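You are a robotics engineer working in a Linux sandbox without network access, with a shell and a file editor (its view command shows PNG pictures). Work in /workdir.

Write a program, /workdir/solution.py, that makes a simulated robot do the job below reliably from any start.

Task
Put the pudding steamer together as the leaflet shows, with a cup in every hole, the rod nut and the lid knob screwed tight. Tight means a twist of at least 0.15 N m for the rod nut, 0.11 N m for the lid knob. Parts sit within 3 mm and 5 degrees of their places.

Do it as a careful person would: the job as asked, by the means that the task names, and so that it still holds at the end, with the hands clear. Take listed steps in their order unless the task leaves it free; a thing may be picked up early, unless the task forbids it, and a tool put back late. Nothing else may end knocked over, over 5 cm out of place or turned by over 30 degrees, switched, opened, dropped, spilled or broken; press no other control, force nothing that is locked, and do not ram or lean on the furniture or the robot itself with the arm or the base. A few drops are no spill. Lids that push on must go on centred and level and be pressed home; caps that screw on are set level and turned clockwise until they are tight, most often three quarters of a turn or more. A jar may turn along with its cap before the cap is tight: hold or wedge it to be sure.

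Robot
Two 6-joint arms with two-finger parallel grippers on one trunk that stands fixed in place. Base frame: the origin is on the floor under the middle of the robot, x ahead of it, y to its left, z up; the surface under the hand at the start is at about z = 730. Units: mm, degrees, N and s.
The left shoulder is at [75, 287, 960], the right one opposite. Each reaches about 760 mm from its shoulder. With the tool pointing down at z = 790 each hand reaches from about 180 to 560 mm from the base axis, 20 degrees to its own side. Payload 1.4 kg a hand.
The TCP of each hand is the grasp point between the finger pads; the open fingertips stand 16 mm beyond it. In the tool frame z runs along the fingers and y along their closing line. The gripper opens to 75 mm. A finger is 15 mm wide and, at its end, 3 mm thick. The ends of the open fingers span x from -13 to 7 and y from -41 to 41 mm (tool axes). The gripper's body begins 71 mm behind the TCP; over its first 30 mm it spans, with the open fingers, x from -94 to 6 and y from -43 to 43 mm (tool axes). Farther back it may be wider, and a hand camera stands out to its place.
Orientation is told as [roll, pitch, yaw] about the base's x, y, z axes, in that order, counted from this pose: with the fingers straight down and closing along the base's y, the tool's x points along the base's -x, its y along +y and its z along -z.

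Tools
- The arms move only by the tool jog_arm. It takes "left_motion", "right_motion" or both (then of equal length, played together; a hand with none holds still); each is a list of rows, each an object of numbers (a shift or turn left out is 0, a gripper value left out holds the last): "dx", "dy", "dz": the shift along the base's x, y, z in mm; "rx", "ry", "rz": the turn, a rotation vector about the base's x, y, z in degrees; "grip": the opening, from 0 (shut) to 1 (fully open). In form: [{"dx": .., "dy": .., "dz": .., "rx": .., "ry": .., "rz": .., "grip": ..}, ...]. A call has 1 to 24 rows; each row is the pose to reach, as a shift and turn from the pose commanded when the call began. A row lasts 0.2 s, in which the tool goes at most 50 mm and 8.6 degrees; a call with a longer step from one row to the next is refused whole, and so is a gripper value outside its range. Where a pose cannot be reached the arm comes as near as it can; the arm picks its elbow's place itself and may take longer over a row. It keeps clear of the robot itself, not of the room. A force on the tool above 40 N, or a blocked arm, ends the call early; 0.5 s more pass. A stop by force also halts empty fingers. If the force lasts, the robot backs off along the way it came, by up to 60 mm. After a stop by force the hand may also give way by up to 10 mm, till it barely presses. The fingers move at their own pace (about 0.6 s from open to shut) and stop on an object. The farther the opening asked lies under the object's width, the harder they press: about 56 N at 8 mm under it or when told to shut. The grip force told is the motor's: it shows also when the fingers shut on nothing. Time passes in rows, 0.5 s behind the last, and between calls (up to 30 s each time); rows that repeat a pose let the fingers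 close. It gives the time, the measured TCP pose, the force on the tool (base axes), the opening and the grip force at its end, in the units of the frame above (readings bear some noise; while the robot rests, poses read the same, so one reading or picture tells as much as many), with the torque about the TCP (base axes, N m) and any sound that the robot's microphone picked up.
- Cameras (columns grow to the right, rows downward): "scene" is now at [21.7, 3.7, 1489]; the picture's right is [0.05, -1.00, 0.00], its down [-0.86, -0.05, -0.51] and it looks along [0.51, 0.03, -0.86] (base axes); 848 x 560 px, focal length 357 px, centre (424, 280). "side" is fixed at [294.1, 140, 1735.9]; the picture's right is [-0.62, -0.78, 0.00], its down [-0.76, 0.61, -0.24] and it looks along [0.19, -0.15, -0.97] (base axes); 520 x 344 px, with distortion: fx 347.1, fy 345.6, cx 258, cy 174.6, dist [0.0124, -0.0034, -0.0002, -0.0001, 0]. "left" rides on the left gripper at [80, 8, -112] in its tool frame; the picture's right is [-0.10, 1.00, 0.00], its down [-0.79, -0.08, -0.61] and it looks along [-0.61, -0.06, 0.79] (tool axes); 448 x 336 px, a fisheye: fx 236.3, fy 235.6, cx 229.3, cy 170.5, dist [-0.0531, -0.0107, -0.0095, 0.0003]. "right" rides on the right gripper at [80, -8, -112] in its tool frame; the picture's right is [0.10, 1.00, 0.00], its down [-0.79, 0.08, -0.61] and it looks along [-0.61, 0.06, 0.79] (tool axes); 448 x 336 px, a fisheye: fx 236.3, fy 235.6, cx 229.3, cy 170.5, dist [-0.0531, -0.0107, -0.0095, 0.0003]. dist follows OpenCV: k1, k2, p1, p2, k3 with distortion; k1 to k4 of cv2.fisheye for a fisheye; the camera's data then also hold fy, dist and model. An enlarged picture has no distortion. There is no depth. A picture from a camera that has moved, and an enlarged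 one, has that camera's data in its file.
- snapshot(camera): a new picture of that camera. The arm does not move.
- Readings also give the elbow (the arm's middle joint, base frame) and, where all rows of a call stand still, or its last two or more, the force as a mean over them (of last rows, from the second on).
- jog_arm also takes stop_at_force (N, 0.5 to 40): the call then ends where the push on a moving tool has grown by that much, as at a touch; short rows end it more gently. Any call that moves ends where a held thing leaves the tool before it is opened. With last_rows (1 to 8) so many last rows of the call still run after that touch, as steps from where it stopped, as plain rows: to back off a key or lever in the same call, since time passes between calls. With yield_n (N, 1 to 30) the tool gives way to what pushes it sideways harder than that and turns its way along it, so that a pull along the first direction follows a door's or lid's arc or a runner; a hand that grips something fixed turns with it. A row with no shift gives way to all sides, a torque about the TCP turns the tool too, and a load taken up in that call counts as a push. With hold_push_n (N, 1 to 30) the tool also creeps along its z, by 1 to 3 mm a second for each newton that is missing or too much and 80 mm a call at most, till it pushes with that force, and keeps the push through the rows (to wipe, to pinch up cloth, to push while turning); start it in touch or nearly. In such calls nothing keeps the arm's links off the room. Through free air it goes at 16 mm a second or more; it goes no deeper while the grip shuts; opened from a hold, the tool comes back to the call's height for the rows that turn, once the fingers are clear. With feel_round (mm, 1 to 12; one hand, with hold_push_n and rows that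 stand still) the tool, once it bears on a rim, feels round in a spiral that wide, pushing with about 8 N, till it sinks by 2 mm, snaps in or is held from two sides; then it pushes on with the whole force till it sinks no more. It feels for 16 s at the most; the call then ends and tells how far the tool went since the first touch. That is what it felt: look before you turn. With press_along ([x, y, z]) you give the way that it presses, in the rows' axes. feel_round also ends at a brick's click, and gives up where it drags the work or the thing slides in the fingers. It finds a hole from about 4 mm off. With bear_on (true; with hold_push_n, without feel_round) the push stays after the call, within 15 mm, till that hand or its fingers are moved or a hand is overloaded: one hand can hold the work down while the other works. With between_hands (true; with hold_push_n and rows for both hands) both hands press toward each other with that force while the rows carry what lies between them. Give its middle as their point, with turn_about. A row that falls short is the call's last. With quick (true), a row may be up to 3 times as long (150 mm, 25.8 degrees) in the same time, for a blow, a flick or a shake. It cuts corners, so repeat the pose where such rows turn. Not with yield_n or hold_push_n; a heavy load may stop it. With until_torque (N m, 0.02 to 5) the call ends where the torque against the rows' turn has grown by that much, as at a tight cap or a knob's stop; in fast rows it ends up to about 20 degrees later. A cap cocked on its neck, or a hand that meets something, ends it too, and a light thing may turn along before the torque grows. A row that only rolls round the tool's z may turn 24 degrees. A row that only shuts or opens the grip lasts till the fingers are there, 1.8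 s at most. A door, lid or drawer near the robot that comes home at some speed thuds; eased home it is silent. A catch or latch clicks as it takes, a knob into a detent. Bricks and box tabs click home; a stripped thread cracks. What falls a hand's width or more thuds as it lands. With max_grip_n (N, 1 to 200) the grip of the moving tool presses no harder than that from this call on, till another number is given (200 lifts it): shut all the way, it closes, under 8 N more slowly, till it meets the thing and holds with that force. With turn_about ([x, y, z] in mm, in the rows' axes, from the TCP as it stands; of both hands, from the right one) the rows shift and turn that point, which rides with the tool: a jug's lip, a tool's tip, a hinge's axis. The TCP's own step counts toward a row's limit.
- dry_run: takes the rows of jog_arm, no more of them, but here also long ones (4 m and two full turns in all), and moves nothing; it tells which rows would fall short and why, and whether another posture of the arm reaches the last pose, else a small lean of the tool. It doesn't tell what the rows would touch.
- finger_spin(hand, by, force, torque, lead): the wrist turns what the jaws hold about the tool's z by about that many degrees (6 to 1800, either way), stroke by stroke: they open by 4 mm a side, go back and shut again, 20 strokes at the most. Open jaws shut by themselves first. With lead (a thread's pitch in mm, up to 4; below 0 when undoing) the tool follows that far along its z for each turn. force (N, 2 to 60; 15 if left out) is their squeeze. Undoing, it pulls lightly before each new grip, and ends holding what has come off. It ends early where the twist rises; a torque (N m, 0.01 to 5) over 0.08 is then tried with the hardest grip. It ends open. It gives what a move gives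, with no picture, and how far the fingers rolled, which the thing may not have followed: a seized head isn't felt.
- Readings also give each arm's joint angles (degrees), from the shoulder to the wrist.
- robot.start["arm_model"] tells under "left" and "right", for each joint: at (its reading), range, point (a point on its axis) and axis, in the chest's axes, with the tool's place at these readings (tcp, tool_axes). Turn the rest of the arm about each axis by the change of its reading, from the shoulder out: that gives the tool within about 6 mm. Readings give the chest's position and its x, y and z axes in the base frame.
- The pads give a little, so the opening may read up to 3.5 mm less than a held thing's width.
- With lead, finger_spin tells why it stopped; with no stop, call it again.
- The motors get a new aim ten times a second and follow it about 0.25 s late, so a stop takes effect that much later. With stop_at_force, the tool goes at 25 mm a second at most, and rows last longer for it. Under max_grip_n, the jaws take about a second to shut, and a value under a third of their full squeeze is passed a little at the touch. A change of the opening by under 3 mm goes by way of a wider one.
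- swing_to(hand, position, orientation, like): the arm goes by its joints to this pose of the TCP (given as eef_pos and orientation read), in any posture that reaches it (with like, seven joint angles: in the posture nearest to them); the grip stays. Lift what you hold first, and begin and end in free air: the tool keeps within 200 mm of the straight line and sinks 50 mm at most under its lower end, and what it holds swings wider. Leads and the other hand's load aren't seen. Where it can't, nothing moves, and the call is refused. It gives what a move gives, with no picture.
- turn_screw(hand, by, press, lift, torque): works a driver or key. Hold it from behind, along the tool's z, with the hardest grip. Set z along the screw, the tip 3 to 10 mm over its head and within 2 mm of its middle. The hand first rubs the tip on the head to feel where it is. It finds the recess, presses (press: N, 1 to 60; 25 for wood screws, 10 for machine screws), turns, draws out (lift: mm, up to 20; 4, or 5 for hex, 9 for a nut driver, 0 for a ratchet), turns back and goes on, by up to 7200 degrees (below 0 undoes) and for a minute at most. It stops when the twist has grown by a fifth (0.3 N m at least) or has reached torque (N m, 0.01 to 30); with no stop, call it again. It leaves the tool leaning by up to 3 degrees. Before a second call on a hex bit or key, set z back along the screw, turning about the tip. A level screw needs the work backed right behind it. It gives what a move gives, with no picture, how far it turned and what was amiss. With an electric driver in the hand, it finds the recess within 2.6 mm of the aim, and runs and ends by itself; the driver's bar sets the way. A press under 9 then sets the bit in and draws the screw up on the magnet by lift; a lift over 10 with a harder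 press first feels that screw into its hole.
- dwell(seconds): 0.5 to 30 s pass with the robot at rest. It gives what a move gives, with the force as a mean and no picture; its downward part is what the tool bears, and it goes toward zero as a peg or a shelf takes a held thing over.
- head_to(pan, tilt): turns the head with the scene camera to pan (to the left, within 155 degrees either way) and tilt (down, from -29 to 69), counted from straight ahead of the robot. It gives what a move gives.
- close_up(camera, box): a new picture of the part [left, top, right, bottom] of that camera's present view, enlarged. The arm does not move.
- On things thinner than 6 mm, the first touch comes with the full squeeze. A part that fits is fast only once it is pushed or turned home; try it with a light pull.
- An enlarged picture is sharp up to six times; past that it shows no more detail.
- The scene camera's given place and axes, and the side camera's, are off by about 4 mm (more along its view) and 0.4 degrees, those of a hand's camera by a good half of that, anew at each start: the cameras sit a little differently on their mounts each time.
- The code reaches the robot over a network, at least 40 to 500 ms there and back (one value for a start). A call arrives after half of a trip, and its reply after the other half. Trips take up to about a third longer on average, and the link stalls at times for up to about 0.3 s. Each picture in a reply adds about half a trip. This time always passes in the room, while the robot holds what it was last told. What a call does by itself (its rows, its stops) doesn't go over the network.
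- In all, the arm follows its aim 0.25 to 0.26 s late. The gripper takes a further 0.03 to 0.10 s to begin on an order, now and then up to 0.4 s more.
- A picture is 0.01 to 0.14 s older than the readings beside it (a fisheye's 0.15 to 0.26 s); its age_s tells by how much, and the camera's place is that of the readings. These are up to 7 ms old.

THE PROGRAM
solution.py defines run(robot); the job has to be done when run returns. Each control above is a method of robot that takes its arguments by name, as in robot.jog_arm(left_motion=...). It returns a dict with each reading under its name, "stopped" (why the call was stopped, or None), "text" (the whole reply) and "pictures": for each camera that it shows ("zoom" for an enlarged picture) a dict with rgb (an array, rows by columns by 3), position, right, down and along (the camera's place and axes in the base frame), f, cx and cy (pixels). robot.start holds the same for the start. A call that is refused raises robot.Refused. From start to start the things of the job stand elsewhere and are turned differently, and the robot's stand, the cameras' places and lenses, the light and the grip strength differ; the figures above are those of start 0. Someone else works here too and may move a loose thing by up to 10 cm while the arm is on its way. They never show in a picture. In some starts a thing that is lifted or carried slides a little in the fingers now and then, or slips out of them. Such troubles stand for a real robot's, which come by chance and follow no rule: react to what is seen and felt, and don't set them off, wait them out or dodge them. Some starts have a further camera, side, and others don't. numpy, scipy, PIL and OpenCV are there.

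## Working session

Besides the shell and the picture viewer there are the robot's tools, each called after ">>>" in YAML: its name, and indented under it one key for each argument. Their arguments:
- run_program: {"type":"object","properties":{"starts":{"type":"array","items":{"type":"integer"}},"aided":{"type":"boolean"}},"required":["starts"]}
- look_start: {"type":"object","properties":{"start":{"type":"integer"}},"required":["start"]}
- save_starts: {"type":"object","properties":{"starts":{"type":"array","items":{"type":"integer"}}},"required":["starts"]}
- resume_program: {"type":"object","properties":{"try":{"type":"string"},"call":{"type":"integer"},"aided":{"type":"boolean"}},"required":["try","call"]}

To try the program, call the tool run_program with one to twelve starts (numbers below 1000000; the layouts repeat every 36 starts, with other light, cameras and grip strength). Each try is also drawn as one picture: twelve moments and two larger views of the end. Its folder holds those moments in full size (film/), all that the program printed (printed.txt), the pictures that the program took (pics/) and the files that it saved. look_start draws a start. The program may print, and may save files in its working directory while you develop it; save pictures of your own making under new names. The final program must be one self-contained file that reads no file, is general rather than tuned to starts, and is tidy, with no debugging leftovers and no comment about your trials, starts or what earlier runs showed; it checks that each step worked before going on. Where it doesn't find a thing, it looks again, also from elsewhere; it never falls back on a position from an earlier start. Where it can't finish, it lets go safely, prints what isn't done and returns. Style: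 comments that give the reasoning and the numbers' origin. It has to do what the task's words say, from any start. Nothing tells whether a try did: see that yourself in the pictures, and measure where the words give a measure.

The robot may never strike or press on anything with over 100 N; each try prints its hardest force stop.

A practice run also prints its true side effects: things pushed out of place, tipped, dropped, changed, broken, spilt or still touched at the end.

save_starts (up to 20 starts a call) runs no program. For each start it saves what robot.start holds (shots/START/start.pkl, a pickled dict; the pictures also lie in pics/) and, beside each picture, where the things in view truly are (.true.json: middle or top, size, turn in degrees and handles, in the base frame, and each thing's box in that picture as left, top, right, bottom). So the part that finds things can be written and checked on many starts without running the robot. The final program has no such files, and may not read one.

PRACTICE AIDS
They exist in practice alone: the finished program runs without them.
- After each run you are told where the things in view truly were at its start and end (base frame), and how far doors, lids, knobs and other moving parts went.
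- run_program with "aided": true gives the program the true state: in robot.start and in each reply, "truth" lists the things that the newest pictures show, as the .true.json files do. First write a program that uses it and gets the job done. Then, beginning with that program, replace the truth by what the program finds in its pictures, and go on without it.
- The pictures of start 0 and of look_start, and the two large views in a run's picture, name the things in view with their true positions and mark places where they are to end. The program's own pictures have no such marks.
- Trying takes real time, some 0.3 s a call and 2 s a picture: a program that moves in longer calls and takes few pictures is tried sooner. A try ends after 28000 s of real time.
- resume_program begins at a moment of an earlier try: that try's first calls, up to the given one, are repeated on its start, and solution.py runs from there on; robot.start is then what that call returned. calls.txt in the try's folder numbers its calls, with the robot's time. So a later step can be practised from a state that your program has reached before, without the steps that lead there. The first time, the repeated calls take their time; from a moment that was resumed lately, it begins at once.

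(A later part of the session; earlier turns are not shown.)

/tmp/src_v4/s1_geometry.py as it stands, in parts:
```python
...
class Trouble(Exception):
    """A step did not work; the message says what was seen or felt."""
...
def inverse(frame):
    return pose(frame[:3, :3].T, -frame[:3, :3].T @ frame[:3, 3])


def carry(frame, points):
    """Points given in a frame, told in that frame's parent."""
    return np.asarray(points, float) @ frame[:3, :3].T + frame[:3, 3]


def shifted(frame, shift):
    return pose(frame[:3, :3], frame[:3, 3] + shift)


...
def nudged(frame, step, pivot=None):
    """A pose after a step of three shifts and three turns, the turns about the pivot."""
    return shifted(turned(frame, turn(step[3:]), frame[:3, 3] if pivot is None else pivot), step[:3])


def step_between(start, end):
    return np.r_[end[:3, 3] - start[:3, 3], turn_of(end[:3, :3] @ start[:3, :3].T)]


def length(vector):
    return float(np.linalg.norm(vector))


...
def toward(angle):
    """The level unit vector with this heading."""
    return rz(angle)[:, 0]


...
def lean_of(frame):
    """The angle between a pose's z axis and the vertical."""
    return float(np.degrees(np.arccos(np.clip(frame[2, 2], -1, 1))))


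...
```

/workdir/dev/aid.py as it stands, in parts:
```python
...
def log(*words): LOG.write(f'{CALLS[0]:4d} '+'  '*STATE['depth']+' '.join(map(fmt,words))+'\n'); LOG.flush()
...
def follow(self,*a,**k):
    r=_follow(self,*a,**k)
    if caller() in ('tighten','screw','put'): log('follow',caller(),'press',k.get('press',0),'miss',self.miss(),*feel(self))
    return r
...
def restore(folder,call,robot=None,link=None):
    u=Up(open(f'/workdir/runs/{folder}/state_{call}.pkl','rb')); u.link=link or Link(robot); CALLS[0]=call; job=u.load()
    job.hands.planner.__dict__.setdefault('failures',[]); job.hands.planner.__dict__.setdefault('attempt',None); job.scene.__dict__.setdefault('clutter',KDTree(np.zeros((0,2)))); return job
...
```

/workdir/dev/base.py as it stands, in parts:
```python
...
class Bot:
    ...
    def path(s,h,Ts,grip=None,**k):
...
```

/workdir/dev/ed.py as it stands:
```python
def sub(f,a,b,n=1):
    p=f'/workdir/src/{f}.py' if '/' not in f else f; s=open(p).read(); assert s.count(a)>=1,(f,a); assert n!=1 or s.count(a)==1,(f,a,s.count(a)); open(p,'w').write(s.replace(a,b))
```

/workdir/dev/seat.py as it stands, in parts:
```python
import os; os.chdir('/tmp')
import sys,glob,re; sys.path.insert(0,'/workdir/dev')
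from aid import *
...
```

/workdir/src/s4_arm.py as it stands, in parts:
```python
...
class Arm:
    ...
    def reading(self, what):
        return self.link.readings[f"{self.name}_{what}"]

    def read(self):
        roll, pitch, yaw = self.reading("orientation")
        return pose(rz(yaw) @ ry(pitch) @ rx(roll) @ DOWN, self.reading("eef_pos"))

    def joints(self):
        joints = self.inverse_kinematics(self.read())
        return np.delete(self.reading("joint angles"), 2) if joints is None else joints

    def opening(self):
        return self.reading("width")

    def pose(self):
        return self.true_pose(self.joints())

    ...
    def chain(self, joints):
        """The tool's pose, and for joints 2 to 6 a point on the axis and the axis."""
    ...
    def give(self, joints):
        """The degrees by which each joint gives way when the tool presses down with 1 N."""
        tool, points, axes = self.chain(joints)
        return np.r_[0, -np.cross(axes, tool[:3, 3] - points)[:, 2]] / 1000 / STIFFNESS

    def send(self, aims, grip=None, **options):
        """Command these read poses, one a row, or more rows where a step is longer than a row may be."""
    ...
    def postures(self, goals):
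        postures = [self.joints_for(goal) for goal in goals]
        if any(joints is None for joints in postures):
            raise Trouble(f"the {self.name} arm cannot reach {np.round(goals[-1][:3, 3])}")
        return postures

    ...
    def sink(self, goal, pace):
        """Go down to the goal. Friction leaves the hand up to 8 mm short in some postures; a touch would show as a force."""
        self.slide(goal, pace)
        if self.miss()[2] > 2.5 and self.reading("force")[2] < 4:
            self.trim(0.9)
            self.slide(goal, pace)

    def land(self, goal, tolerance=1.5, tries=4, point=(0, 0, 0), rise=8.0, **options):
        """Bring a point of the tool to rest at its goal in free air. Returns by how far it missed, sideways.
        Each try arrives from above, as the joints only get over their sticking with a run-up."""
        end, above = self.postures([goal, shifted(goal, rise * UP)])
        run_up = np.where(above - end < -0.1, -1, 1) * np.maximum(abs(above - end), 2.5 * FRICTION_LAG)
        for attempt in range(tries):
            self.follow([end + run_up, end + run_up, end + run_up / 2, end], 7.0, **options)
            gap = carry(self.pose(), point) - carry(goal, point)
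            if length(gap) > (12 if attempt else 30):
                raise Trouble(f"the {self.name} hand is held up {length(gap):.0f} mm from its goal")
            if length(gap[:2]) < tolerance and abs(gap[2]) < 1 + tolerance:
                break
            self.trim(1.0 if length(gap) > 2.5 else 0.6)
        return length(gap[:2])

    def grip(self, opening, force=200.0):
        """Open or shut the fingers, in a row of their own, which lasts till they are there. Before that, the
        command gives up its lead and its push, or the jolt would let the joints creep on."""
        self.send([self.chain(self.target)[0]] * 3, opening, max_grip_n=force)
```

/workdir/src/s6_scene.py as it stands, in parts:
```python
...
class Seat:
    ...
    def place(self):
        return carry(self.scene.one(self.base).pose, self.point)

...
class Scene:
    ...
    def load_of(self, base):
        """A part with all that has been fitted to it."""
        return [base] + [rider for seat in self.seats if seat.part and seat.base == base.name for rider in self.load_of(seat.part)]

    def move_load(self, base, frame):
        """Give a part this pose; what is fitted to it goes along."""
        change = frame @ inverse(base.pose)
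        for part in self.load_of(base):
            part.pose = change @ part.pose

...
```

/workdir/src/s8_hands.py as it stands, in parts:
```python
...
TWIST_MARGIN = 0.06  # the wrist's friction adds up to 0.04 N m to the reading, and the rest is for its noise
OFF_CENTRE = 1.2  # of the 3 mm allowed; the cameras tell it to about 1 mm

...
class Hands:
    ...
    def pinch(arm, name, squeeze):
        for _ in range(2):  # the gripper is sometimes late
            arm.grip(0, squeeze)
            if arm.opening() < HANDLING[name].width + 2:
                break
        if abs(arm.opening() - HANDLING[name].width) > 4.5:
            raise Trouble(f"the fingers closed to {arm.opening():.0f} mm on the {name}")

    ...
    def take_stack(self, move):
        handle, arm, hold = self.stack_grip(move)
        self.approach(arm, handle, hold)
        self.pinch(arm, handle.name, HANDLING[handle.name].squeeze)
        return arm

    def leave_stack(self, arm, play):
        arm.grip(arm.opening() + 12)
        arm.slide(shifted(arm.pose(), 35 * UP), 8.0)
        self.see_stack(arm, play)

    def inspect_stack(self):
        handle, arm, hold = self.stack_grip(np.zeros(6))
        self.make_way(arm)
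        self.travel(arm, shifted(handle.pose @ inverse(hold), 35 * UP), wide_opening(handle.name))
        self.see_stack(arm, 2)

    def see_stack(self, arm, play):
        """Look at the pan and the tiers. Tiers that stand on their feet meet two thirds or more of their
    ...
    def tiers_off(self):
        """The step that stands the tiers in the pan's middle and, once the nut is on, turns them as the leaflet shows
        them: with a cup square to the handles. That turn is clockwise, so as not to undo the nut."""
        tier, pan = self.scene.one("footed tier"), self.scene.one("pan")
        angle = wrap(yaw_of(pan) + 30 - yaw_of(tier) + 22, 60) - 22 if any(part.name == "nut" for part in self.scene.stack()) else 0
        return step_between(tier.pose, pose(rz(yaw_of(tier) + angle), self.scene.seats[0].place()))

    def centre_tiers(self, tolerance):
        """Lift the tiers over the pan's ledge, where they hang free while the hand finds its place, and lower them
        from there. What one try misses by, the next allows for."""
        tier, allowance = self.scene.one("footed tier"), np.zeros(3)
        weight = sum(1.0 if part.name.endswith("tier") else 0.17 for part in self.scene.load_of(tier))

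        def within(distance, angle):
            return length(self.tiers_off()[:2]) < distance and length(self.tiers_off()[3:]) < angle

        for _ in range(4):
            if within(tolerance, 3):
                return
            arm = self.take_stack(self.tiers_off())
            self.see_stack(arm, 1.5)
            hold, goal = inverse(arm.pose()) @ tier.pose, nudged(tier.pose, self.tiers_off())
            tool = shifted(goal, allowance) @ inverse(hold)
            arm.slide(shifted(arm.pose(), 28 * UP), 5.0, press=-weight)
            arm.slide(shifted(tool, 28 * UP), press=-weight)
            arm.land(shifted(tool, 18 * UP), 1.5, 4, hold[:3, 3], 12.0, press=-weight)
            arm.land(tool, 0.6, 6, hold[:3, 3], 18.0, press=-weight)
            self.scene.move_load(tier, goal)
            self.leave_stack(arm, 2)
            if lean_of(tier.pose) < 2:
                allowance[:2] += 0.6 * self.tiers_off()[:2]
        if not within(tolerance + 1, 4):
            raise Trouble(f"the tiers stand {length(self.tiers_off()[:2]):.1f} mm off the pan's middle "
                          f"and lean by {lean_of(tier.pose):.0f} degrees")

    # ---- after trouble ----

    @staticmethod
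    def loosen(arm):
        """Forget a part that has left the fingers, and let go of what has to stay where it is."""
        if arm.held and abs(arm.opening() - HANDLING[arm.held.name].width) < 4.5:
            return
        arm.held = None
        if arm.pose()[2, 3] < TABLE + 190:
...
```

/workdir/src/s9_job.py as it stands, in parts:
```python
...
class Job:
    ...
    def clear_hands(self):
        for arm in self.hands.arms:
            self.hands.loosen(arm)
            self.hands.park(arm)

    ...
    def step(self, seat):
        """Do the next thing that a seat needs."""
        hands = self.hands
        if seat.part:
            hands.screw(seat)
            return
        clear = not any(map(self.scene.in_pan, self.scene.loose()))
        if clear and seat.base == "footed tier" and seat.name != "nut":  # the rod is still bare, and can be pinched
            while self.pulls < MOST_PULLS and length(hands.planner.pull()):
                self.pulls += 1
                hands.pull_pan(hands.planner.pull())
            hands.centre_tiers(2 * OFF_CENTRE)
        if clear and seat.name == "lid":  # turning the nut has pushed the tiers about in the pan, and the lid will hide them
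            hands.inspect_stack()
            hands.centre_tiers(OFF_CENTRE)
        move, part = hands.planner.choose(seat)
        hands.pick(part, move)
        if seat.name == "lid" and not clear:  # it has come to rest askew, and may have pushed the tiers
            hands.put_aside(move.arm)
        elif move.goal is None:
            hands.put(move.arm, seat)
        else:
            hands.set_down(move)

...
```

```bash
cd /workdir; grep -E 'feet|see_stack=|TROUBLE|tiers stand|land= centre|!!' runs/036_start17/log.txt | sed -e 's/pan\[[^]]*\]l0//; s/foot\[[^]]*\]//' | cut -c1-130 | awk '{ if ($2=="feet") {printf "%s ", $3 " " $4 " " $5} else {print ""; print}}' | grep -v '^$' | cut -c1-220
```

```text
 599 see_stack= [-7.8 0.9 -4.5 1.7 4.4 -24.1]  e[-6.2 5.6 -0.4]t0; l5 e[-6.2 5.3 -0.6]t5
 609   see_stack= [-6.3 -1.4 -4.3 0.1 4.5 -23.4]  e[-7.0 5.8 -0.4]t0; l4 e[-7.3 5.5 0.3]t4
[0.2 -1.1 -1.1] [1.4 1.0 1.2] [0.2 0.8 0.0] 
 612   land= centre_tiers miss [0.5 0.4 0.1 0.2 0.2 0.1] F [0.3 0.2 -2.2] Tz -0.03 w 23.70
[0.9 -0.2 0.6] [-0.2 1.5 1.0] [0.3 1.7 1.0] [-1.0 -1.0 1.1] [1.1 -0.4 1.4] [0.8 0.2 1.1] 
 618   land= centre_tiers miss [0.6 -0.2 1.1 0.2 -0.1 0.1] F [1.2 1.3 1.6] Tz 0.01 w 23.70
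 622   see_stack= [1.2 0.6 0.0 -0.0 0.0 0.4]  e[-6.3 6.5 -0.4]t0; l0 e[-6.6 5.9 0.1]t0
 633   see_stack= [0.9 -0.5 0.0 -0.0 0.0 0.6]  e[-6.9 5.7 -0.4]t0; l0 e[-5.8 5.2 0.1]t0
[1.4 2.4 2.9] [0.6 1.9 3.0] [-0.2 0.9 -1.9] 
 636   land= centre_tiers miss [-0.3 0.5 -1.9 0.2 -0.1 0.1] F [1.1 0.8 -2.8] Tz 0.00 w 24.20
[1.4 0.5 5.2] [-0.1 1.0 3.4] [1.0 -0.2 2.7] [1.4 0.6 3.3] [0.1 0.1 2.3] [0.5 0.1 2.3] 
 642   land= centre_tiers miss [0.6 0.1 2.3 0.0 0.0 -0.0] F [0.0 0.6 4.4] Tz -0.04 w 24.10
 646   see_stack= [-8.7 -5.9 -4.0 -4.2 6.2 -0.5]  e[-6.5 4.7 -0.4]t0; l7 e[-6.9 4.2 -0.3]t8
 658   see_stack= [-9.0 -7.1 -4.1 -4.4 6.4 -0.3]  e[-6.7 5.2 -0.4]t0; l8 e[-6.9 5.6 -0.3]t7
[0.0 2.1 4.1] [0.1 0.7 2.4] [-2.6 -0.2 -3.9] [1.8 0.5 1.7] [0.2 0.7 0.3] 
 663   land= centre_tiers miss [-0.1 0.2 0.2 0.3 -0.2 -0.1] F [1.0 1.1 -2.7] Tz -0.02 w 24.10
[1.5 1.2 3.4] [1.2 0.1 1.3] [-0.6 0.9 0.8] [0.4 0.0 0.5] 
 667   land= centre_tiers miss [0.5 0.1 0.5 -0.0 0.1 -0.0] F [0.6 -0.7 -0.5] Tz 0.00 w 24.10
 671   see_stack= [-0.7 0.1 0.0 0.0 -0.0 -0.4]  e[-6.3 5.4 -0.4]t0; l0 e[-5.6 5.4 0.1]t0
 682   see_stack= [-0.2 -0.8 0.0 -0.0 0.0 -1.8]  e[-6.4 5.3 -0.4]t0; l0 e[-6.2 5.0 0.1]t0
[1.2 0.6 2.8] [1.7 1.8 6.0] [0.8 1.8 -0.5] [0.4 0.4 -0.5] 
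 686   land= centre_tiers miss [-0.1 0.3 -0.5 0.1 -0.3 -0.0] F [1.5 0.3 -3.5] Tz -0.02 w 24.10
[0.7 -0.0 1.9] [0.4 0.5 0.7] [-0.1 0.6 0.9] 
 689   land= centre_tiers miss [0.1 0.0 0.9 0.3 0.1 0.0] F [1.8 1.4 -2.2] Tz -0.01 w 24.10
 693   see_stack= [0.8 -1.3 0.0 0.0 0.0 -0.5]  e[-6.4 5.8 -0.4]t0; l0 e[-6.1 6.1 0.1]t0
 693   !! TROUBLE in centre_tiers the tiers stand 1.5 mm off the pan's middle and lean by 0 degrees
 693 the tiers stand 1.5 mm off the pan's middle and lean by 0 degrees
 707   see_stack= [1.3 -2.6 0.0 0.0 0.0 0.7]  e[-6.2 5.5 -0.4]t0; l0 e[-5.5 6.1 0.1]t0
[2.2 1.2 2.3] [2.5 2.2 3.7] [0.5 1.3 -2.3] 
 710   land= centre_tiers miss [0.7 1.1 -2.3 0.2 0.1 -0.2] F [-2.0 -0.6 -3.2] Tz -0.05 w 24.10
[2.4 2.0 1.3] [0.2 -0.4 0.6] 
 712   land= centre_tiers miss [-0.0 -0.2 0.6 -0.1 -0.1 0.0] F [-0.8 -0.4 -1.5] Tz -0.01 w 24.10
 716   see_stack= [0.3 -0.1 0.0 0.0 0.0 -1.5]  e[-6.4 5.5 -0.4]t0; l0 e[-5.7 5.6 0.1]t0
 728   see_stack= [0.3 -1.0 0.0 0.0 0.0 0.2]  e[-6.4 5.3 -0.4]t0; l0 e[-5.7 6.3 0.1]t0
[3.8 1.5 4.5] [2.3 1.5 2.4] [1.3 1.8 -0.5] [0.7 0.9 0.4] 
 732   land= centre_tiers miss [0.5 0.7 0.4 0.1 -0.2 0.1] F [0.2 0.5 -2.4] Tz -0.03 w 24.10
[0.1 -0.3 1.5] 
 733   land= centre_tiers miss [-0.3 -0.5 1.4 0.2 -0.2 -0.0] F [0.5 0.2 -2.8] Tz -0.02 w 24.10
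 737   see_stack= [0.6 0.9 0.0 -0.0 -0.0 -1.4]  e[-6.4 5.3 -0.4]t0; l0 e[-6.0 5.4 0.1]t0
 748   see_stack= [0.7 0.8 0.0 0.0 0.0 -0.5]  e[-6.4 5.7 -0.4]t0; l0 e[-6.1 5.9 0.1]t0
[0.5 1.3 0.5] [0.8 1.5 3.6] [1.7 1.1 0.8] [0.0 0.5 0.5] 
 752   land= centre_tiers miss [0.2 0.5 0.5 0.0 0.1 -0.1] F [0.2 0.3 -3.6] Tz 0.02 w 24.10
[0.5 0.7 0.7] [1.0 0.9 2.5] [-0.5 -0.9 -0.0] [0.4 -0.2 -0.3] 
 756   land= centre_tiers miss [0.5 -0.2 -0.2 0.0 0.1 -0.2] F [1.1 1.3 -0.3] Tz -0.01 w 24.10
 760   see_stack= [-0.9 -1.8 0.0 -0.0 0.0 -0.2]  e[-6.6 5.0 -0.4]t0; l0 e[-5.6 4.9 0.1]t0
 777   see_stack= [-0.7 -1.7 0.0 0.0 0.0 -1.0]  e[-6.6 5.0 -0.4]t0; l0 e[-5.9 5.7 0.1]t0
[1.4 0.6 -2.9] [0.2 1.7 -3.9] [0.1 0.3 -4.8] [-0.6 -0.4 -0.1] 
 781   land= centre_tiers miss [-0.4 -0.3 -0.1 -0.0 0.2 -0.3] F [-1.6 0.1 -2.8] Tz -0.04 w 24.30
[-0.1 -1.1 2.2] [0.7 1.3 2.7] [1.4 0.6 1.1] [2.0 -0.1 4.9] [0.9 -0.8 4.8] [1.0 -0.7 4.4] 
 787   land= centre_tiers miss [0.7 -0.6 4.4 -0.0 -0.2 -0.0] F [0.6 1.5 3.8] Tz -0.01 w 24.40
 791   see_stack= [6.9 7.1 -4.9 2.6 -4.8 -34.3]  e[-6.3 4.3 -0.4]t0; l5 e[-6.2 5.4 -1.3]t6
 791   !! TROUBLE in centre_tiers the tiers stand 9.9 mm off the pan's middle and lean by 5 degrees
 791 the tiers stand 9.9 mm off the pan's middle and lean by 5 degrees
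 802   see_stack= [6.8 6.4 -4.9 2.7 -4.7 -32.6]  e[-6.1 4.4 -0.4]t0; l5 e[-6.8 4.2 -0.3]t6
[2.3 0.6 2.1] [2.4 -0.0 2.5] [2.2 0.2 -1.6] [-0.4 -0.5 2.6] [0.4 0.5 -0.4] 
 807   land= centre_tiers miss [0.4 0.5 -0.4 0.0 -0.0 -0.1] F [-1.1 0.9 -3.8] Tz 0.03 w 24.10
[0.8 0.4 1.3] [0.9 0.1 1.2] [-0.1 -0.6 1.5] [0.7 0.1 0.6] [1.4 0.1 0.8] [0.1 -0.0 0.6] 
 813   land= centre_tiers miss [0.1 0.4 0.4 -0.3 -0.0 -0.1] F [-3.5 3.6 -3.3] Tz 0.00 w 24.10
 817   see_stack= [0.2 0.9 0.0 -0.0 -0.0 0.4]  e[-6.8 4.5 -0.4]t0; l0 e[-7.0 5.6 0.1]t0
 828   see_stack= [-0.1 1.0 0.0 -0.0 0.0 1.1]  e[-6.0 4.5 -0.4]t0; l0 e[-5.9 5.5 0.1]t0
[2.0 -0.6 2.3] [1.1 0.8 -0.7] [2.0 -1.4 1.6] [-0.4 0.9 -0.3] 
 832   land= centre_tiers miss [-0.5 0.6 -0.2 0.2 -0.1 0.0] F [-0.1 0.2 -3.0] Tz -0.01 w 24.10
[0.3 0.0 2.4] [0.3 -0.2 1.6] [1.3 0.1 0.7] [1.9 -0.6 4.3] [2.4 -3.1 5.3] [2.6 -2.3 2.6] 
 838   land= centre_tiers miss [1.7 -1.5 1.9 -0.5 -0.7 -0.2] F [0.0 -0.4 1.1] Tz 0.00 w 23.80
 842   see_stack= [0.8 -1.7 0.0 -0.0 -0.0 -3.7]  e[-5.3 4.5 -0.4]t0; l0 e[-6.1 5.2 0.1]t0
 853   see_stack= [0.9 -1.4 0.0 0.0 0.0 -3.9]  e[-6.1 4.5 -0.4]t0; l0 e[-6.0 5.0 0.1]t0
[-0.5 0.3 -2.7] [0.1 -1.9 3.2] [1.3 -0.8 1.0] [-0.1 0.4 -0.9] 
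 857   land= centre_tiers miss [0.0 0.4 -0.9 0.0 0.1 -0.0] F [-0.9 0.2 -1.9] Tz 0.01 w 23.90
[1.4 -1.0 2.3] [0.3 -0.6 1.2] [0.8 -1.1 1.2] [1.2 -1.3 1.3] [0.9 -0.8 1.2] [-0.5 1.1 1.1] 
 863   land= centre_tiers miss [-0.6 0.7 1.2 0.2 0.0 0.1] F [0.8 -1.1 -2.0] Tz -0.02 w 23.80
 867   see_stack= [0.2 -0.0 0.0 0.0 0.0 -0.4]  e[-6.0 5.1 -0.4]t0; l0 e[-6.2 5.1 0.1]t0
 878   see_stack= [0.1 -0.0 0.0 0.0 -0.0 -0.4]  e[-5.7 5.3 -0.4]t0; l0 e[-5.8 5.3 0.1]t0
[4.4 -3.1 14.5] [3.6 -2.2 12.3] [2.3 -0.9 2.6] [0.4 -0.4 2.0] 
 882   land= centre_tiers miss [0.2 -0.3 1.8 -0.1 -0.1 0.2] F [0.5 -0.5 -3.0] Tz 0.02 w 24.10
[2.3 -1.0 5.7] [2.7 -2.1 1.1] [2.0 -2.0 5.2] [1.2 -2.7 5.5] [0.5 -0.6 4.2] [-1.7 1.9 2.7] 
 888   land= centre_tiers miss [-1.7 1.5 2.9 0.2 0.1 0.2] F [-0.5 0.2 2.1] Tz 0.05 w 23.30
 892   see_stack= [-1.3 -8.8 -1.5 -8.3 -2.6 -15.7]  e[-4.3 5.3 -0.4]t0; l9 e[5.0 2.7 -4.9]t13
 892   !! TROUBLE in centre_tiers the tiers stand 8.9 mm off the pan's middle and lean by 9 degrees
 892 the tiers stand 8.9 mm off the pan's middle and lean by 9 degrees
```

```bash
cd /workdir; cat > /tmp/e3.py <<'EOF'
import sys; sys.path.insert(0,'/workdir/dev')
from ed import sub
sub('s4_arm','point=(0, 0, 0), rise=8.0, **options):','point=(0, 0, 0)):')
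sub('s4_arm','end + run_up / 2, end], 7.0, **options)','end + run_up / 2, end], 7.0)')
sub('s4_arm','shifted(goal, rise * UP)])','shifted(goal, 8 * UP)])')
sub('s8_hands','self.pinch(arm, handle.name, HANDLING[handle.name].squeeze)','self.pinch(arm, handle.name, 200)')
s=open('/workdir/src/s8_hands.py').read()
a=s.index('    def centre_tiers(self, tolerance):'); b=s.index('    # ---- after trouble ----')
s=s[:a]+'''    def shift_tiers(self, arm, goal):
        """Take the weight off the pinched tiers and stand them in this pose. They have to stay below the pan's ledge,
        8 mm up, or they would catch on it; so the hand only bobs by 4 mm, to loosen its joints, till it has the place."""
        tier = self.scene.one("footed tier")
        start, feet, step = arm.pose(), carry(inverse(arm.pose()), tier.place()), step_between(tier.pose, goal)
        weight = sum(1.0 if part.name.endswith("tier") else 0.17 for part in self.scene.load_of(tier))  # in N, by the force readings
        tools = [nudged(start, share * step * [1, 1, share ** 8, 1, 1, 1], tier.place()) for share in np.linspace(0, 1, 9)]
        arm.follow(arm.postures([shifted(tool, 3 * UP) for tool in tools]), press=-weight)
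        tool = tools[-1]
        for _ in range(5):
            arm.follow(arm.postures([shifted(tool, rise * UP) for rise in (3, 3, 1, -1)]), press=-weight)
            gap = (carry(arm.pose(), feet) - goal[:3, 3]) * [1, 1, 0]
            if length(gap) < 0.7:
                break
            tool = shifted(tool, -0.7 * gap)
        self.scene.move_load(tier, goal)

    def centre_tiers(self, tolerance):
        tier = self.scene.one("footed tier")
        for attempt in range(4):
            off = self.tiers_off()
            if length(off[:2]) < tolerance + 0.2 * attempt and length(off[3:]) < 3:
                return
            arm = self.take_stack(off)
            self.see_stack(arm, 1.5)
            self.shift_tiers(arm, nudged(tier.pose, self.tiers_off()))
            self.leave_stack(arm, 2)
        if length(self.tiers_off()[:2]) > tolerance + 0.8 or length(self.tiers_off()[3:]) > 4:
            raise Trouble(f"the tiers stand {length(self.tiers_off()[:2]):.1f} mm off the pan's middle "
                          f"and lean by {lean_of(tier.pose):.0f} degrees")

'''+s[b:]
open('/workdir/src/s8_hands.py','w').write(s)
EOF
python3 /tmp/e3.py; grep -n "land(" src/*.py | cut -c1-150
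cat > solution.py <<'EOF'
import sys; sys.path.insert(0,'/workdir/dev')
from aid import *
import aid
_f=Arm.follow
REF={}
def f(self,postures,*a,**k):
    r=_f(self,postures,*a,**k)
    if k.get('press',0)<0: log('   feet',carry(self.pose(),REF['feet'])-REF['goal'],'F',np.array(self.reading('force')))
    return r
Arm.follow=f
def run(robot):
    job=restore('034_start17',596,robot); H=job.hands
    for arm in H.arms: arm.aim,arm.target,arm.way=arm.read(),arm.joints(),np.zeros(6)
    H.inspect_stack(); tier=job.scene.one('footed tier')
    for k in range(14):
        if k==8: H.planner.arms=H.arms[:1]
        extra=np.r_[2.6*toward(k*67),0,0,-25]*(k%2)
        try:
            arm=H.take_stack(H.tiers_off()+extra); H.see_stack(arm,1.5)
            goal=nudged(tier.pose,H.tiers_off()+extra); REF.update(feet=carry(inverse(arm.pose()),tier.place()),goal=goal[:3,3])
            H.shift_tiers(arm,goal); H.leave_stack(arm,2)
            log('RESULT',k,arm.name,-(H.tiers_off()+extra)[:2],'lean',lean_of(tier.pose))
        except Trouble as e: log(e); job.clear_hands()
EOF
```

```text
src/s4_arm.py:232:    def land(self, goal, tolerance=1.5, tries=4, point=(0, 0, 0)):
src/s8_hands.py:181:            arm.land(tool(above), point=PINCH)
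src/s8_hands.py:232:        arm.land(shifted(goal, 10 * UP), 2.0, 2)
src/s8_hands.py:249:            arm.land(aim(shift + 4.5 * UP), play, 5, arm.held.place())
src/s8_hands.py:304:        arm.land(aim(hover * UP), 3.0, 2)
src/s8_hands.py:309:            arm.land(aim((top + 4.5) * UP), 2 * play, 3, held.place())
```

>>> resume_program:
  try: "034_start17"
  call: 648
  aided: true

```text
start 17: the program ran to its end; ended at 1625 s after 297 calls; force stops 0; side effects: none; picture: runs/037_start17/film.png
truly, at the start (base frame, mm): steamer pan middle [641.0, -126.0, 765.0], turned 92.0 degrees; footed tier middle [423.0, -110.0, 788.0], turned -90.0 degrees; spacer tube middle [373.0, -479.0, 750.0], turned -12.0 degrees; flat tier middle [590.0, -342.0, 750.0], turned -90.0 degrees; pudding cup middle [359.0, 180.0, 758.0], turned -66.0 degrees; pudding cup middle [356.0, 99.0, 758.0], turned -149.0 degrees; pudding cup middle [382.0, 1.0, 758.0], turned 90.0 degrees; pudding cup middle [442.0, 162.0, 758.0], turned -53.0 degrees; pudding cup middle [463.0, 82.0, 758.0], turned 90.0 degrees; pudding cup middle [323.0, -251.0, 751.0], turned 76.0 degrees; domed lid middle [595.0, 102.0, 791.0], turned 90.0 degrees; rod nut middle [475.0, -308.0, 751.0], turned 27.0 degrees; lid knob middle [401.0, -334.0, 756.0], turned -52.0 degrees; green t-shirt middle [486.0, 340.0, 760.0], its own corners (two of the hem, then the upper outer ends) [[507.0, 385.0, 736.0], [473.0, 333.0, 761.0], [575.0, 429.0, 736.0], [403.0, 370.0, 735.0]], the middle of its top edge [583.0, 260.0, 737.0], 20% lying open; steamer board middle [515.0, -120.0, 741.0], turned -90.0 degrees; wash tray middle [612.0, 340.0, 755.0], turned -90.0 degrees
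truly, at the end (base frame, mm): steamer pan middle [490.0, -74.0, 765.0], turned 89.0 degrees; footed tier middle [492.0, -76.0, 791.0], turned 128.0 degrees; flat tier middle [492.0, -76.0, 818.0], turned 128.0 degrees; pudding cup middle [530.0, -92.0, 766.0], turned 133.0 degrees; pudding cup middle [458.0, -101.0, 766.0], turned 54.0 degrees; pudding cup middle [486.0, -36.0, 766.0], turned -57.0 degrees; pudding cup middle [529.0, -91.0, 809.0], turned 157.0 degrees; pudding cup middle [460.0, -100.0, 809.0], turned -61.0 degrees; pudding cup middle [486.0, -36.0, 809.0], turned -108.0 degrees; domed lid middle [595.0, 102.0, 791.0], turned 90.0 degrees; rod nut middle [492.0, -76.0, 836.0], turned -54.0 degrees; lid knob middle [401.0, -334.0, 756.0], turned -52.0 degrees; green t-shirt middle [486.0, 340.0, 760.0], its own corners (two of the hem, then the upper outer ends) [[507.0, 385.0, 736.0], [473.0, 333.0, 761.0], [575.0, 429.0, 736.0], [403.0, 370.0, 735.0]], the middle of its top edge [583.0, 260.0, 737.0], 20% lying open; folded maroon t-shirt middle [535.0, -573.0, 761.0], turned -89.0 degrees; folded grey t-shirt middle [543.0, -568.0, 740.0], turned -91.0 degrees; wash tray middle [612.0, 340.0, 755.0], turned -90.0 degrees
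```

```bash
cd /workdir; grep -E 'feet|RESULT|see_stack=|TROUBLE|!!' runs/037_start17/log.txt | sed -e 's/pan\[[^]]*\]l0//; s/foot\[[^]]*\]//' | cut -c1-130 | awk '{ if ($2=="feet") {printf "%s ", $3 " " $4 " " $5 "F" $9} else {print ""; print}}' | grep -v '^$' | cut -c1-220
```

```text
 599 see_stack= [-7.2 1.7 -4.7 2.4 4.1 -39.7]  e[-6.4 5.5 -0.4]t0; l5 e[-6.9 4.5 -0.4]t5
 609 see_stack= [-6.2 0.1 -4.5 2.6 4.3 -46.1]  e[-6.5 5.4 -0.4]t0; l5 e[-7.2 4.9 -0.5]t5
[0.7 -1.1 4.2]F-4.0] [0.8 -1.0 0.6]F-1.8] [1.0 0.6 1.0]F-3.0] [-1.1 -0.1 0.8]F-1.7] [1.8 0.9 1.0]F-3.0] [0.1 -0.1 1.1]F-0.7] 
 619 see_stack= [1.9 1.2 0.0 -0.0 0.0 7.1]  e[-6.0 6.2 -0.4]t0; l0 e[-6.8 7.0 0.1]t0
 619 RESULT 0 right [-1.9 -1.2] lean 0.00
 630 see_stack= [1.0 0.9 0.0 -0.0 0.0 6.4]  e[-7.0 5.8 -0.4]t0; l0 e[-5.9 5.9 -0.9]t0
[1.2 0.7 6.3]F-3.2] [1.8 0.4 1.9]F-2.8] [-0.6 -0.2 0.9]F-2.4] 
 637 see_stack= [0.8 -2.1 0.0 -0.0 -0.0 -34.0]  e[-6.4 6.5 -0.4]t0; l0 e[-5.2 6.7 0.1]t0
 637 RESULT 1 right [-1.8 -0.3] lean 0.00
 652 see_stack= [1.5 -2.0 0.0 0.0 -0.0 -28.1]  e[-6.9 5.5 -0.4]t0; l0 e[-6.5 5.5 -0.9]t0
[-0.3 2.0 5.3]F-3.6] [3.2 1.6 2.0]F-3.9] [-0.3 -0.1 1.0]F-2.5] 
 659 see_stack= [1.0 0.7 0.0 -0.0 -0.0 2.9]  e[-6.2 5.4 -0.4]t0; l0 e[-5.2 5.8 0.1]t0
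 659 RESULT 2 right [-1.0 -0.7] lean 0.00
 670 see_stack= [0.8 -0.3 0.0 0.0 0.0 7.8]  e[-6.6 4.9 -0.4]t0; l0 e[-5.4 6.2 -0.9]t0
[2.8 1.1 4.8]F-2.4] [2.3 1.1 1.2]F-3.6] [0.8 0.0 1.3]F-1.5] [-0.4 -0.7 1.1]F-2.5] [1.6 0.5 1.2]F-1.9] [-0.5 0.0 2.8]F-2.9] 
 680 see_stack= [2.2 1.7 0.0 0.0 0.0 -34.3]  e[-5.8 5.8 -0.4]t0; l0 e[-4.9 6.1 0.1]t0
 680 RESULT 3 right [0.3 -0.7] lean 0.00
 691 see_stack= [2.5 1.5 0.0 0.0 0.0 -34.6]  e[-6.8 5.3 -0.4]t0; l0 e[-6.3 5.8 -0.9]t0
[2.0 1.5 4.2]F-3.7] [0.9 1.5 0.6]F-0.2] [-0.4 -0.7 0.9]F-2.2] [1.2 0.9 0.3]F-0.9] [-0.9 0.7 1.4]F-2.2] [1.5 -0.5 0.7]F-3.2] 
 701 see_stack= [0.4 -0.5 0.0 -0.0 0.0 1.5]  e[-6.2 6.1 -0.4]t0; l0 e[-5.7 6.6 0.1]t0
 701 RESULT 4 right [-0.4 0.5] lean 0.00
 716 see_stack= [-0.3 -0.4 0.0 -0.0 -0.0 0.2]  e[-7.0 4.9 -0.4]t0; l0 e[-6.7 5.2 0.1]t0
[0.6 -0.8 2.6]F-3.2] [-0.4 -0.6 0.9]F-0.5] [2.1 0.6 1.0]F-2.3] [-1.1 -0.2 0.8]F-1.5] [2.4 1.1 3.1]F-2.8] [-1.2 -0.9 1.0]F-1.5] 
 726 see_stack= [-0.4 2.4 0.0 -0.0 -0.0 -34.4]  e[-6.5 5.7 -0.4]t0; l0 e[-5.1 5.3 0.1]t0
 726 RESULT 5 right [-2.0 -1.3] lean 0.00
 738 see_stack= [0.2 0.5 0.0 0.0 0.0 -33.1]  e[-6.9 5.2 -0.4]t0; l0 e[-6.1 5.7 -0.9]t0
[-0.0 -0.3 3.9]F-3.0] [4.1 2.0 4.4]F-3.1] [-1.2 -1.1 1.0]F-1.0] [0.4 -0.9 1.4]F-3.0] [-0.8 -0.1 1.4]F-3.4] [1.9 1.2 3.3]F-1.7] 
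 748 see_stack= [-0.0 -0.1 0.0 0.0 0.0 -1.1]  e[-5.8 6.0 -0.4]t0; l0 e[-5.8 6.1 0.1]t0
 748 RESULT 6 right [0.0 0.1] lean 0.00
 758 see_stack= [0.3 -0.8 0.0 -0.0 -0.0 -0.5]  e[-6.5 5.0 -0.4]t0; l0 e[-5.8 4.8 -0.9]t0
[0.4 -0.8 2.5]F-3.5] [1.9 0.1 2.3]F-2.7] [0.9 0.2 1.3]F-2.6] [-0.6 -0.4 0.9]F-2.4] 
 766 see_stack= [2.3 -1.6 0.0 0.0 0.0 -33.1]  e[-6.3 6.3 -0.4]t0; l0 e[-5.5 5.9 0.1]t0
 766 RESULT 7 right [-1.4 -0.8] lean 0.00
 777 see_stack= [2.5 -1.5 0.0 -0.0 0.0 -7.8]  e[-6.9 5.7 -0.4]t0; l0 e[-6.4 5.2 -0.9]t0
[1.5 0.2 5.4]F-3.0] [2.4 -0.8 1.6]F-3.0] [1.2 -0.2 1.6]F-2.2] [-1.5 0.2 1.0]F-2.4] [1.1 0.0 1.4]F-1.3] [-0.6 1.0 1.6]F-0.2] 
 787 see_stack= [1.3 -2.1 0.0 0.0 -0.0 -0.0]  e[-6.8 6.2 -0.4]t0; l0 e[-6.2 5.3 0.1]t0
 787 RESULT 8 left [-1.3 2.1] lean 0.00
 799 see_stack= [1.9 -1.5 0.0 -0.0 -0.0 2.3]  e[-5.9 5.1 -0.4]t0; l0 e[-5.9 4.6 -0.9]t1
[2.8 -4.4 9.4]F-1.8] [2.9 -4.8 8.7]F0.0] [2.6 -3.4 8.8]F-0.2] [-0.6 -1.9 7.6]F1.2] [-2.4 2.5 5.0]F-2.5] [-1.3 2.5 2.2]F-3.0] 
 809 see_stack= [3.1 -0.6 0.0 0.0 -0.0 -34.7]  e[-5.8 5.7 -0.4]t0; l0 e[-5.9 5.3 0.1]t0
 809 RESULT 9 left [-1.9 2.9] lean 0.02
 826 see_stack= [3.1 -0.5 0.0 0.0 -0.0 -34.7]  e[-6.2 6.0 -0.4]t0; l0 e[-6.3 5.5 -0.9]t0
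[0.6 -2.2 5.1]F-3.6] [1.0 -2.1 1.9]F-2.9] [0.2 -0.2 1.6]F-1.1] 
 833 see_stack= [0.2 0.3 0.0 0.0 -0.0 0.4]  e[-7.2 4.7 -0.4]t0; l0 e[-7.4 5.4 0.1]t0
 833 RESULT 10 left [-0.2 -0.3] lean 0.06
 843 see_stack= [1.7 2.4 0.0 -0.0 0.0 0.4]  e[-6.9 4.5 -0.4]t0; l0 e[-6.6 4.1 0.1]t0
[0.7 -1.5 4.8]F-3.5] [0.5 -1.4 1.1]F-2.2] [0.9 -0.9 1.5]F-2.3] [-0.6 -0.3 1.6]F-0.3] [0.5 -0.0 1.5]F-1.6] 
 852 see_stack= [-2.1 -0.7 0.0 0.0 -0.0 -35.1]  e[-6.4 5.5 -0.4]t0; l0 e[-7.3 5.3 0.1]t0
 852 RESULT 11 left [-0.4 -0.0] lean 0.20
 862 see_stack= [-0.9 0.6 0.0 0.0 -0.0 -34.7]  e[-5.9 5.2 -0.4]t0; l0 e[-7.0 4.7 0.1]t0
[0.1 -1.5 5.1]F-2.7] [0.7 -2.1 1.3]F-0.8] [0.2 -1.2 1.8]F-1.5] [-0.4 -0.1 1.8]F-2.3] 
 870 see_stack= [1.3 -1.7 0.0 -0.0 -0.0 1.3]  e[-6.7 4.6 -0.4]t0; l1 e[-7.0 7.3 0.1]t0
 870 RESULT 12 left [-1.3 1.7] lean 0.70
 883 see_stack= [6.1 -3.7 0.0 -0.0 0.0 2.9]  e[-3.9 5.5 -0.4]t0; l1 e[-9.0 10.1 -0.9]t0
[1.5 2.6 5.6]F-3.7] [1.2 2.2 1.9]F-2.4] [-0.1 0.3 1.6]F0.0] 
 890 !! TROUBLE in see_stack the pan is not where it was expected
```

```bash
cd /workdir; cat > /tmp/e4.py <<'EOF'
import sys; sys.path.insert(0,'/workdir/dev')
from ed import sub
sub('s6_scene','change = frame @ inverse(base.pose)','change = frame @ np.linalg.inv(base.pose)')
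sub('s4_arm','''    def grip(self, opening, force=200.0):
        """Open or shut the fingers, in a row of their own, which lasts till they are there. Before that, the
        command gives up its lead and its push, or the jolt would let the joints creep on."""
        self.send([self.chain(self.target)[0]] * 3, opening, max_grip_n=force)''','''    def grip(self, opening, force=200.0, press=0.0):
        """Open or shut the fingers, in a row of their own, which lasts till they are there. Before that, the
        command gives up its lead, or the jolt would let the joints creep on."""
        self.send([self.chain(self.target + press * self.give(self.target))[0]] * 3, opening, max_grip_n=force)''')
sub('s8_hands','''    def leave_stack(self, arm, play):
        arm.grip(arm.opening() + 12)
''','''    def leave_stack(self, arm, play, press=0.0):
        arm.grip(arm.opening() + 12, press=press)
''')
sub('s8_hands','1.0 if part.name.endswith("tier") else 0.17','0.9 if part.name.endswith("tier") else 0.15')
sub('s8_hands','[shifted(tool, 3 * UP) for tool in tools]','[shifted(tool, 2 * UP) for tool in tools]')
sub('s8_hands','for rise in (3, 3, 1, -1)','for rise in (2.5, 2.5, 0.5, -1.5)')
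sub('s8_hands','''            if length(gap) < 0.7:
                break
            tool = shifted(tool, -0.7 * gap)
        self.scene.move_load(tier, goal)
''','''            if length(gap) < 0.8:
                break
            arm.aim = shifted(arm.aim, 0.7 * gap)
        self.scene.move_load(tier, goal)
        self.leave_stack(arm, 2, -weight)
''')
sub('s8_hands','''            self.shift_tiers(arm, nudged(tier.pose, self.tiers_off()))
            self.leave_stack(arm, 2)
''','''            self.shift_tiers(arm, nudged(tier.pose, self.tiers_off()))
''')
sub('/workdir/solution.py','H.shift_tiers(arm,goal); H.leave_stack(arm,2)','H.shift_tiers(arm,goal)')
EOF
python3 /tmp/e4.py
```

```text
(no output)
```

>>> resume_program:
  try: "034_start17"
  call: 648
  aided: true

```text
start 17: the program ran to its end; ended at 1569 s after 260 calls; force stops 0; side effects: none; picture: runs/038_start17/film.png
truly, at the start (base frame, mm): steamer pan middle [641.0, -126.0, 765.0], turned 92.0 degrees; footed tier middle [423.0, -110.0, 788.0], turned -90.0 degrees; spacer tube middle [373.0, -479.0, 750.0], turned -12.0 degrees; flat tier middle [590.0, -342.0, 750.0], turned -90.0 degrees; pudding cup middle [359.0, 180.0, 758.0], turned -66.0 degrees; pudding cup middle [356.0, 99.0, 758.0], turned -149.0 degrees; pudding cup middle [382.0, 1.0, 758.0], turned 90.0 degrees; pudding cup middle [442.0, 162.0, 758.0], turned -53.0 degrees; pudding cup middle [463.0, 82.0, 758.0], turned 90.0 degrees; pudding cup middle [323.0, -251.0, 751.0], turned 76.0 degrees; domed lid middle [595.0, 102.0, 791.0], turned 90.0 degrees; rod nut middle [475.0, -308.0, 751.0], turned 27.0 degrees; lid knob middle [401.0, -334.0, 756.0], turned -52.0 degrees; green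 t-shirt middle [486.0, 340.0, 760.0], its own corners (two of the hem, then the upper outer ends) [[507.0, 385.0, 736.0], [473.0, 333.0, 761.0], [575.0, 429.0, 736.0], [403.0, 370.0, 735.0]], the middle of its top edge [583.0, 260.0, 737.0], 20% lying open; steamer board middle [515.0, -120.0, 741.0], turned -90.0 degrees; wash tray middle [612.0, 340.0, 755.0], turned -90.0 degrees
truly, at the end (base frame, mm): steamer pan middle [491.0, -75.0, 765.0], turned 88.0 degrees; footed tier middle [488.0, -75.0, 791.0], turned 46.0 degrees; flat tier middle [489.0, -74.0, 818.0], turned 45.0 degrees; pudding cup middle [478.0, -114.0, 766.0], turned 51.0 degrees; pudding cup middle [459.0, -44.0, 766.0], turned -29.0 degrees; pudding cup middle [528.0, -62.0, 766.0], turned -139.0 degrees; pudding cup middle [478.0, -113.0, 809.0], turned 76.0 degrees; pudding cup middle [460.0, -46.0, 809.0], turned -142.0 degrees; pudding cup middle [527.0, -63.0, 809.0], turned 169.0 degrees; domed lid middle [595.0, 102.0, 791.0], turned 90.0 degrees; rod nut middle [488.0, -75.0, 836.0], turned -136.0 degrees; lid knob middle [401.0, -334.0, 756.0], turned -52.0 degrees; steamer board middle [515.0, -120.0, 741.0], turned -90.0 degrees; folded maroon t-shirt middle [535.0, -573.0, 761.0], turned -89.0 degrees; folded grey t-shirt middle [543.0, -568.0, 740.0], turned -91.0 degrees; leaflet middle [873.0, -135.0, 863.0], turned -89.0 degrees
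```

```bash
cd /workdir; grep -E 'feet|RESULT|TROUBLE|!!' runs/038_start17/log.txt | cut -c1-130 | awk '{ if ($2=="feet") {printf "%s ", $3 " " $4 " " $5} else {print}}' | grep -v '^$' | cut -c1-220
```

```text
[0.9 -0.8 2.9] [0.3 -0.6 0.6]  615 RESULT 0 right [-1.5 -0.7] lean 0.00
[0.6 -0.8 1.2] [0.5 -0.5 0.5]  631 RESULT 1 right [-1.4 0.5] lean 0.00
[-0.6 0.1 2.1] [2.8 0.6 0.9] [0.4 -0.2 1.2]  649 RESULT 2 right [-1.7 0.8] lean 0.00
[0.7 0.3 1.1] [1.5 0.4 1.1] [0.4 0.5 0.7]  667 RESULT 3 right [0.6 0.3] lean 0.00
[2.8 0.1 1.4] [2.2 0.3 0.5] [2.1 0.3 0.9] [0.4 0.5 0.8]  687 RESULT 4 right [-1.4 -0.3] lean 0.00
[3.1 1.4 5.5] [3.0 1.3 3.0] [0.1 0.2 1.0]  705 RESULT 5 right [-2.4 0.1] lean 0.00
[-0.1 -0.7 1.5] [2.6 1.2 1.2] [0.9 0.4 0.9] [-0.2 -0.6 1.0]  725 RESULT 6 right [-2.0 0.4] lean 0.00
[1.7 -0.3 5.3] [3.0 -0.4 0.8] [1.0 -0.8 0.8] [-0.2 -0.8 0.8] [1.4 0.7 1.8] [-0.8 -0.1 0.7]  746 RESULT 7 right [-2.8 -1.2] lean 0.00
[-1.0 -1.0 2.4] [0.7 -1.3 1.5] [0.3 -1.1 1.4] [-0.1 -0.3 1.2]  767 RESULT 8 left [-0.6 -0.8] lean 0.00
[-1.2 1.2 3.4] [-0.9 -0.1 0.8] [0.3 -0.5 1.2]  784 RESULT 9 left [-0.6 -0.3] lean 0.00
[-1.3 0.7 1.0] [-1.2 -0.2 0.7] [-0.3 -1.0 0.9] [0.1 -0.3 0.9]  805 RESULT 10 left [-0.6 -0.5] lean 0.00
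[-2.1 0.0 0.5] [-0.0 0.2 0.2]  822 RESULT 11 left [0.4 -0.4] lean 0.00
[-0.2 -0.1 1.0] [0.6 -0.7 0.8] [0.1 -0.8 0.5]  839 RESULT 12 left [0.5 -0.7] lean 0.00
[-0.3 -1.1 3.9] [-1.6 -1.5 0.3] [-0.0 -0.3 1.4]  856 RESULT 13 left [-0.6 -0.5] lean 0.00
```

```bash
cd /workdir; cat > /tmp/e5.py <<'EOF'
import sys; sys.path.insert(0,'/workdir/dev')
from ed import sub
s=open('/workdir/src/s8_hands.py').read()
a=s.index('    def shift_tiers(self, arm, goal):'); b=s.index('    # ---- after trouble ----')
s=s[:a]+'''    def shift_tiers(self, arm):
        """Take the weight off the pinched tiers and stand them in their place. They have to stay below the pan's ledge,
        8 mm up, or they may catch on it; so the hand only bobs by 4 mm, to loosen its joints, till it sees them there."""
        tier = self.scene.one("footed tier")
        start, step = arm.pose(), self.tiers_off()
        weight = sum(0.9 if part.name.endswith("tier") else 0.15 for part in self.scene.load_of(tier))  # in N, by the force readings
        # Tiers that have caught on the ledge are drawn off it before they sink.
        tools = [nudged(start, step * ([share] * 2 + [share ** 8] + [share] * 3), tier.place()) for share in np.linspace(0, 1, 9)]
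        arm.follow(arm.postures([shifted(tool, 2 * UP) for tool in tools]), press=-weight)
        self.scene.move_load(tier, nudged(tier.pose, step))
        for _ in range(6):
            arm.follow(arm.postures([shifted(tools[-1], rise * UP) for rise in (2.5, 2.5, 0.5, -1.5)]), press=-weight)
            self.see_stack(arm, 1.5)
            if length(self.tiers_off()[:2]) < 0.8 or lean_of(tier.pose) > 2:
                break
            arm.aim = shifted(arm.aim, -0.7 * self.tiers_off()[:3])
        self.leave_stack(arm, 1.5, -weight)

    def centre_tiers(self, tolerance):
        def within(distance, angle):
            return length(self.tiers_off()[:2]) < distance and length(self.tiers_off()[3:]) < angle

        for _ in range(4):
            if within(tolerance, 3):
                return
            arm = self.take_stack(self.tiers_off())
            self.see_stack(arm, 1.5)
            self.shift_tiers(arm)
        if not within(tolerance + 0.8, 4):
            raise Trouble(f"the tiers stand {length(self.tiers_off()[:2]):.1f} mm off the pan's middle "
                          f"and lean by {lean_of(self.scene.one('footed tier').pose):.0f} degrees")

'''+s[b:]
open('/workdir/src/s8_hands.py','w').write(s)
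sub('s8_hands','OFF_CENTRE = 1.2  # of the 3 mm allowed; the cameras tell it to about 1 mm','OFF_CENTRE = 1.5  # of the 3 mm allowed; the cameras tell it to about 0.7 mm')
sub('s9_job','hands.centre_tiers(2 * OFF_CENTRE)','hands.centre_tiers(OFF_CENTRE + 1)')
EOF
python3 /tmp/e5.py
cat > solution.py <<'EOF'
import sys; sys.path.insert(0,'/workdir/dev')
from aid import *
import aid
_t=Hands.tiers_off
X=[np.zeros(6)]
def t(self):
    tier=self.scene.one('footed tier'); return _t(self)+X[0]*[1,1,0,0,0,0]
Hands.tiers_off=t
def run(robot):
    job=restore('034_start17',596,robot); H=job.hands
    for arm in H.arms: arm.aim,arm.target,arm.way=arm.read(),arm.joints(),np.zeros(6)
    H.inspect_stack(); tier=job.scene.one('footed tier')
    for k in range(11):
        if k==7: H.planner.arms=H.arms[:1]
        X[0]=np.r_[2.3*toward(k*67),0,0,-25]*(k%2)
        try:
            arm=H.take_stack(H.tiers_off()); H.see_stack(arm,1.5)
            H.shift_tiers(arm)
            T={t['name']:np.array(t['centre']) for t in STATE['truth']}
            log('RESULT',k,arm.name,-H.tiers_off()[:2],'true',(T['rod nut']-T['steamer pan'])[:2]-X[0][:2],'lean',lean_of(tier.pose))
        except Trouble as e: log(e); job.clear_hands()
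EOF
```

```text
(no output)
```

>>> resume_program:
  try: "034_start17"
  call: 648
  aided: true

```text
start 17: the program ran to its end; ended at 1591 s after 314 calls; force stops 0; side effects: none; picture: runs/039_start17/film.png
truly, at the start (base frame, mm): steamer pan middle [641.0, -126.0, 765.0], turned 92.0 degrees; footed tier middle [423.0, -110.0, 788.0], turned -90.0 degrees; spacer tube middle [373.0, -479.0, 750.0], turned -12.0 degrees; flat tier middle [590.0, -342.0, 750.0], turned -90.0 degrees; pudding cup middle [359.0, 180.0, 758.0], turned -66.0 degrees; pudding cup middle [356.0, 99.0, 758.0], turned -149.0 degrees; pudding cup middle [382.0, 1.0, 758.0], turned 90.0 degrees; pudding cup middle [442.0, 162.0, 758.0], turned -53.0 degrees; pudding cup middle [463.0, 82.0, 758.0], turned 90.0 degrees; pudding cup middle [323.0, -251.0, 751.0], turned 76.0 degrees; domed lid middle [595.0, 102.0, 791.0], turned 90.0 degrees; rod nut middle [475.0, -308.0, 751.0], turned 27.0 degrees; lid knob middle [401.0, -334.0, 756.0], turned -52.0 degrees; green t-shirt middle [486.0, 340.0, 760.0], its own corners (two of the hem, then the upper outer ends) [[507.0, 385.0, 736.0], [473.0, 333.0, 761.0], [575.0, 429.0, 736.0], [403.0, 370.0, 735.0]], the middle of its top edge [583.0, 260.0, 737.0], 20% lying open; steamer board middle [515.0, -120.0, 741.0], turned -90.0 degrees; wash tray middle [612.0, 340.0, 755.0], turned -90.0 degrees
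truly, at the end (base frame, mm): steamer pan middle [495.0, -74.0, 765.0], turned 90.0 degrees; footed tier middle [496.0, -74.0, 791.0], turned 130.0 degrees; flat tier middle [496.0, -73.0, 818.0], turned 130.0 degrees; pudding cup middle [535.0, -87.0, 766.0], turned 135.0 degrees; pudding cup middle [464.0, -99.0, 766.0], turned 55.0 degrees; pudding cup middle [487.0, -33.0, 766.0], turned -55.0 degrees; pudding cup middle [533.0, -87.0, 809.0], turned 160.0 degrees; pudding cup middle [465.0, -99.0, 809.0], turned -58.0 degrees; pudding cup middle [489.0, -33.0, 809.0], turned -106.0 degrees; domed lid middle [595.0, 102.0, 791.0], turned 90.0 degrees; rod nut middle [496.0, -74.0, 836.0], turned -52.0 degrees; lid knob middle [401.0, -334.0, 756.0], turned -52.0 degrees; steamer board middle [515.0, -120.0, 741.0], turned -90.0 degrees; folded maroon t-shirt middle [535.0, -573.0, 761.0], turned -89.0 degrees; leaflet middle [873.0, -135.0, 863.0], turned -89.0 degrees; folded grey t-shirt middle [543.0, -568.0, 740.0], turned -91.0 degrees
```

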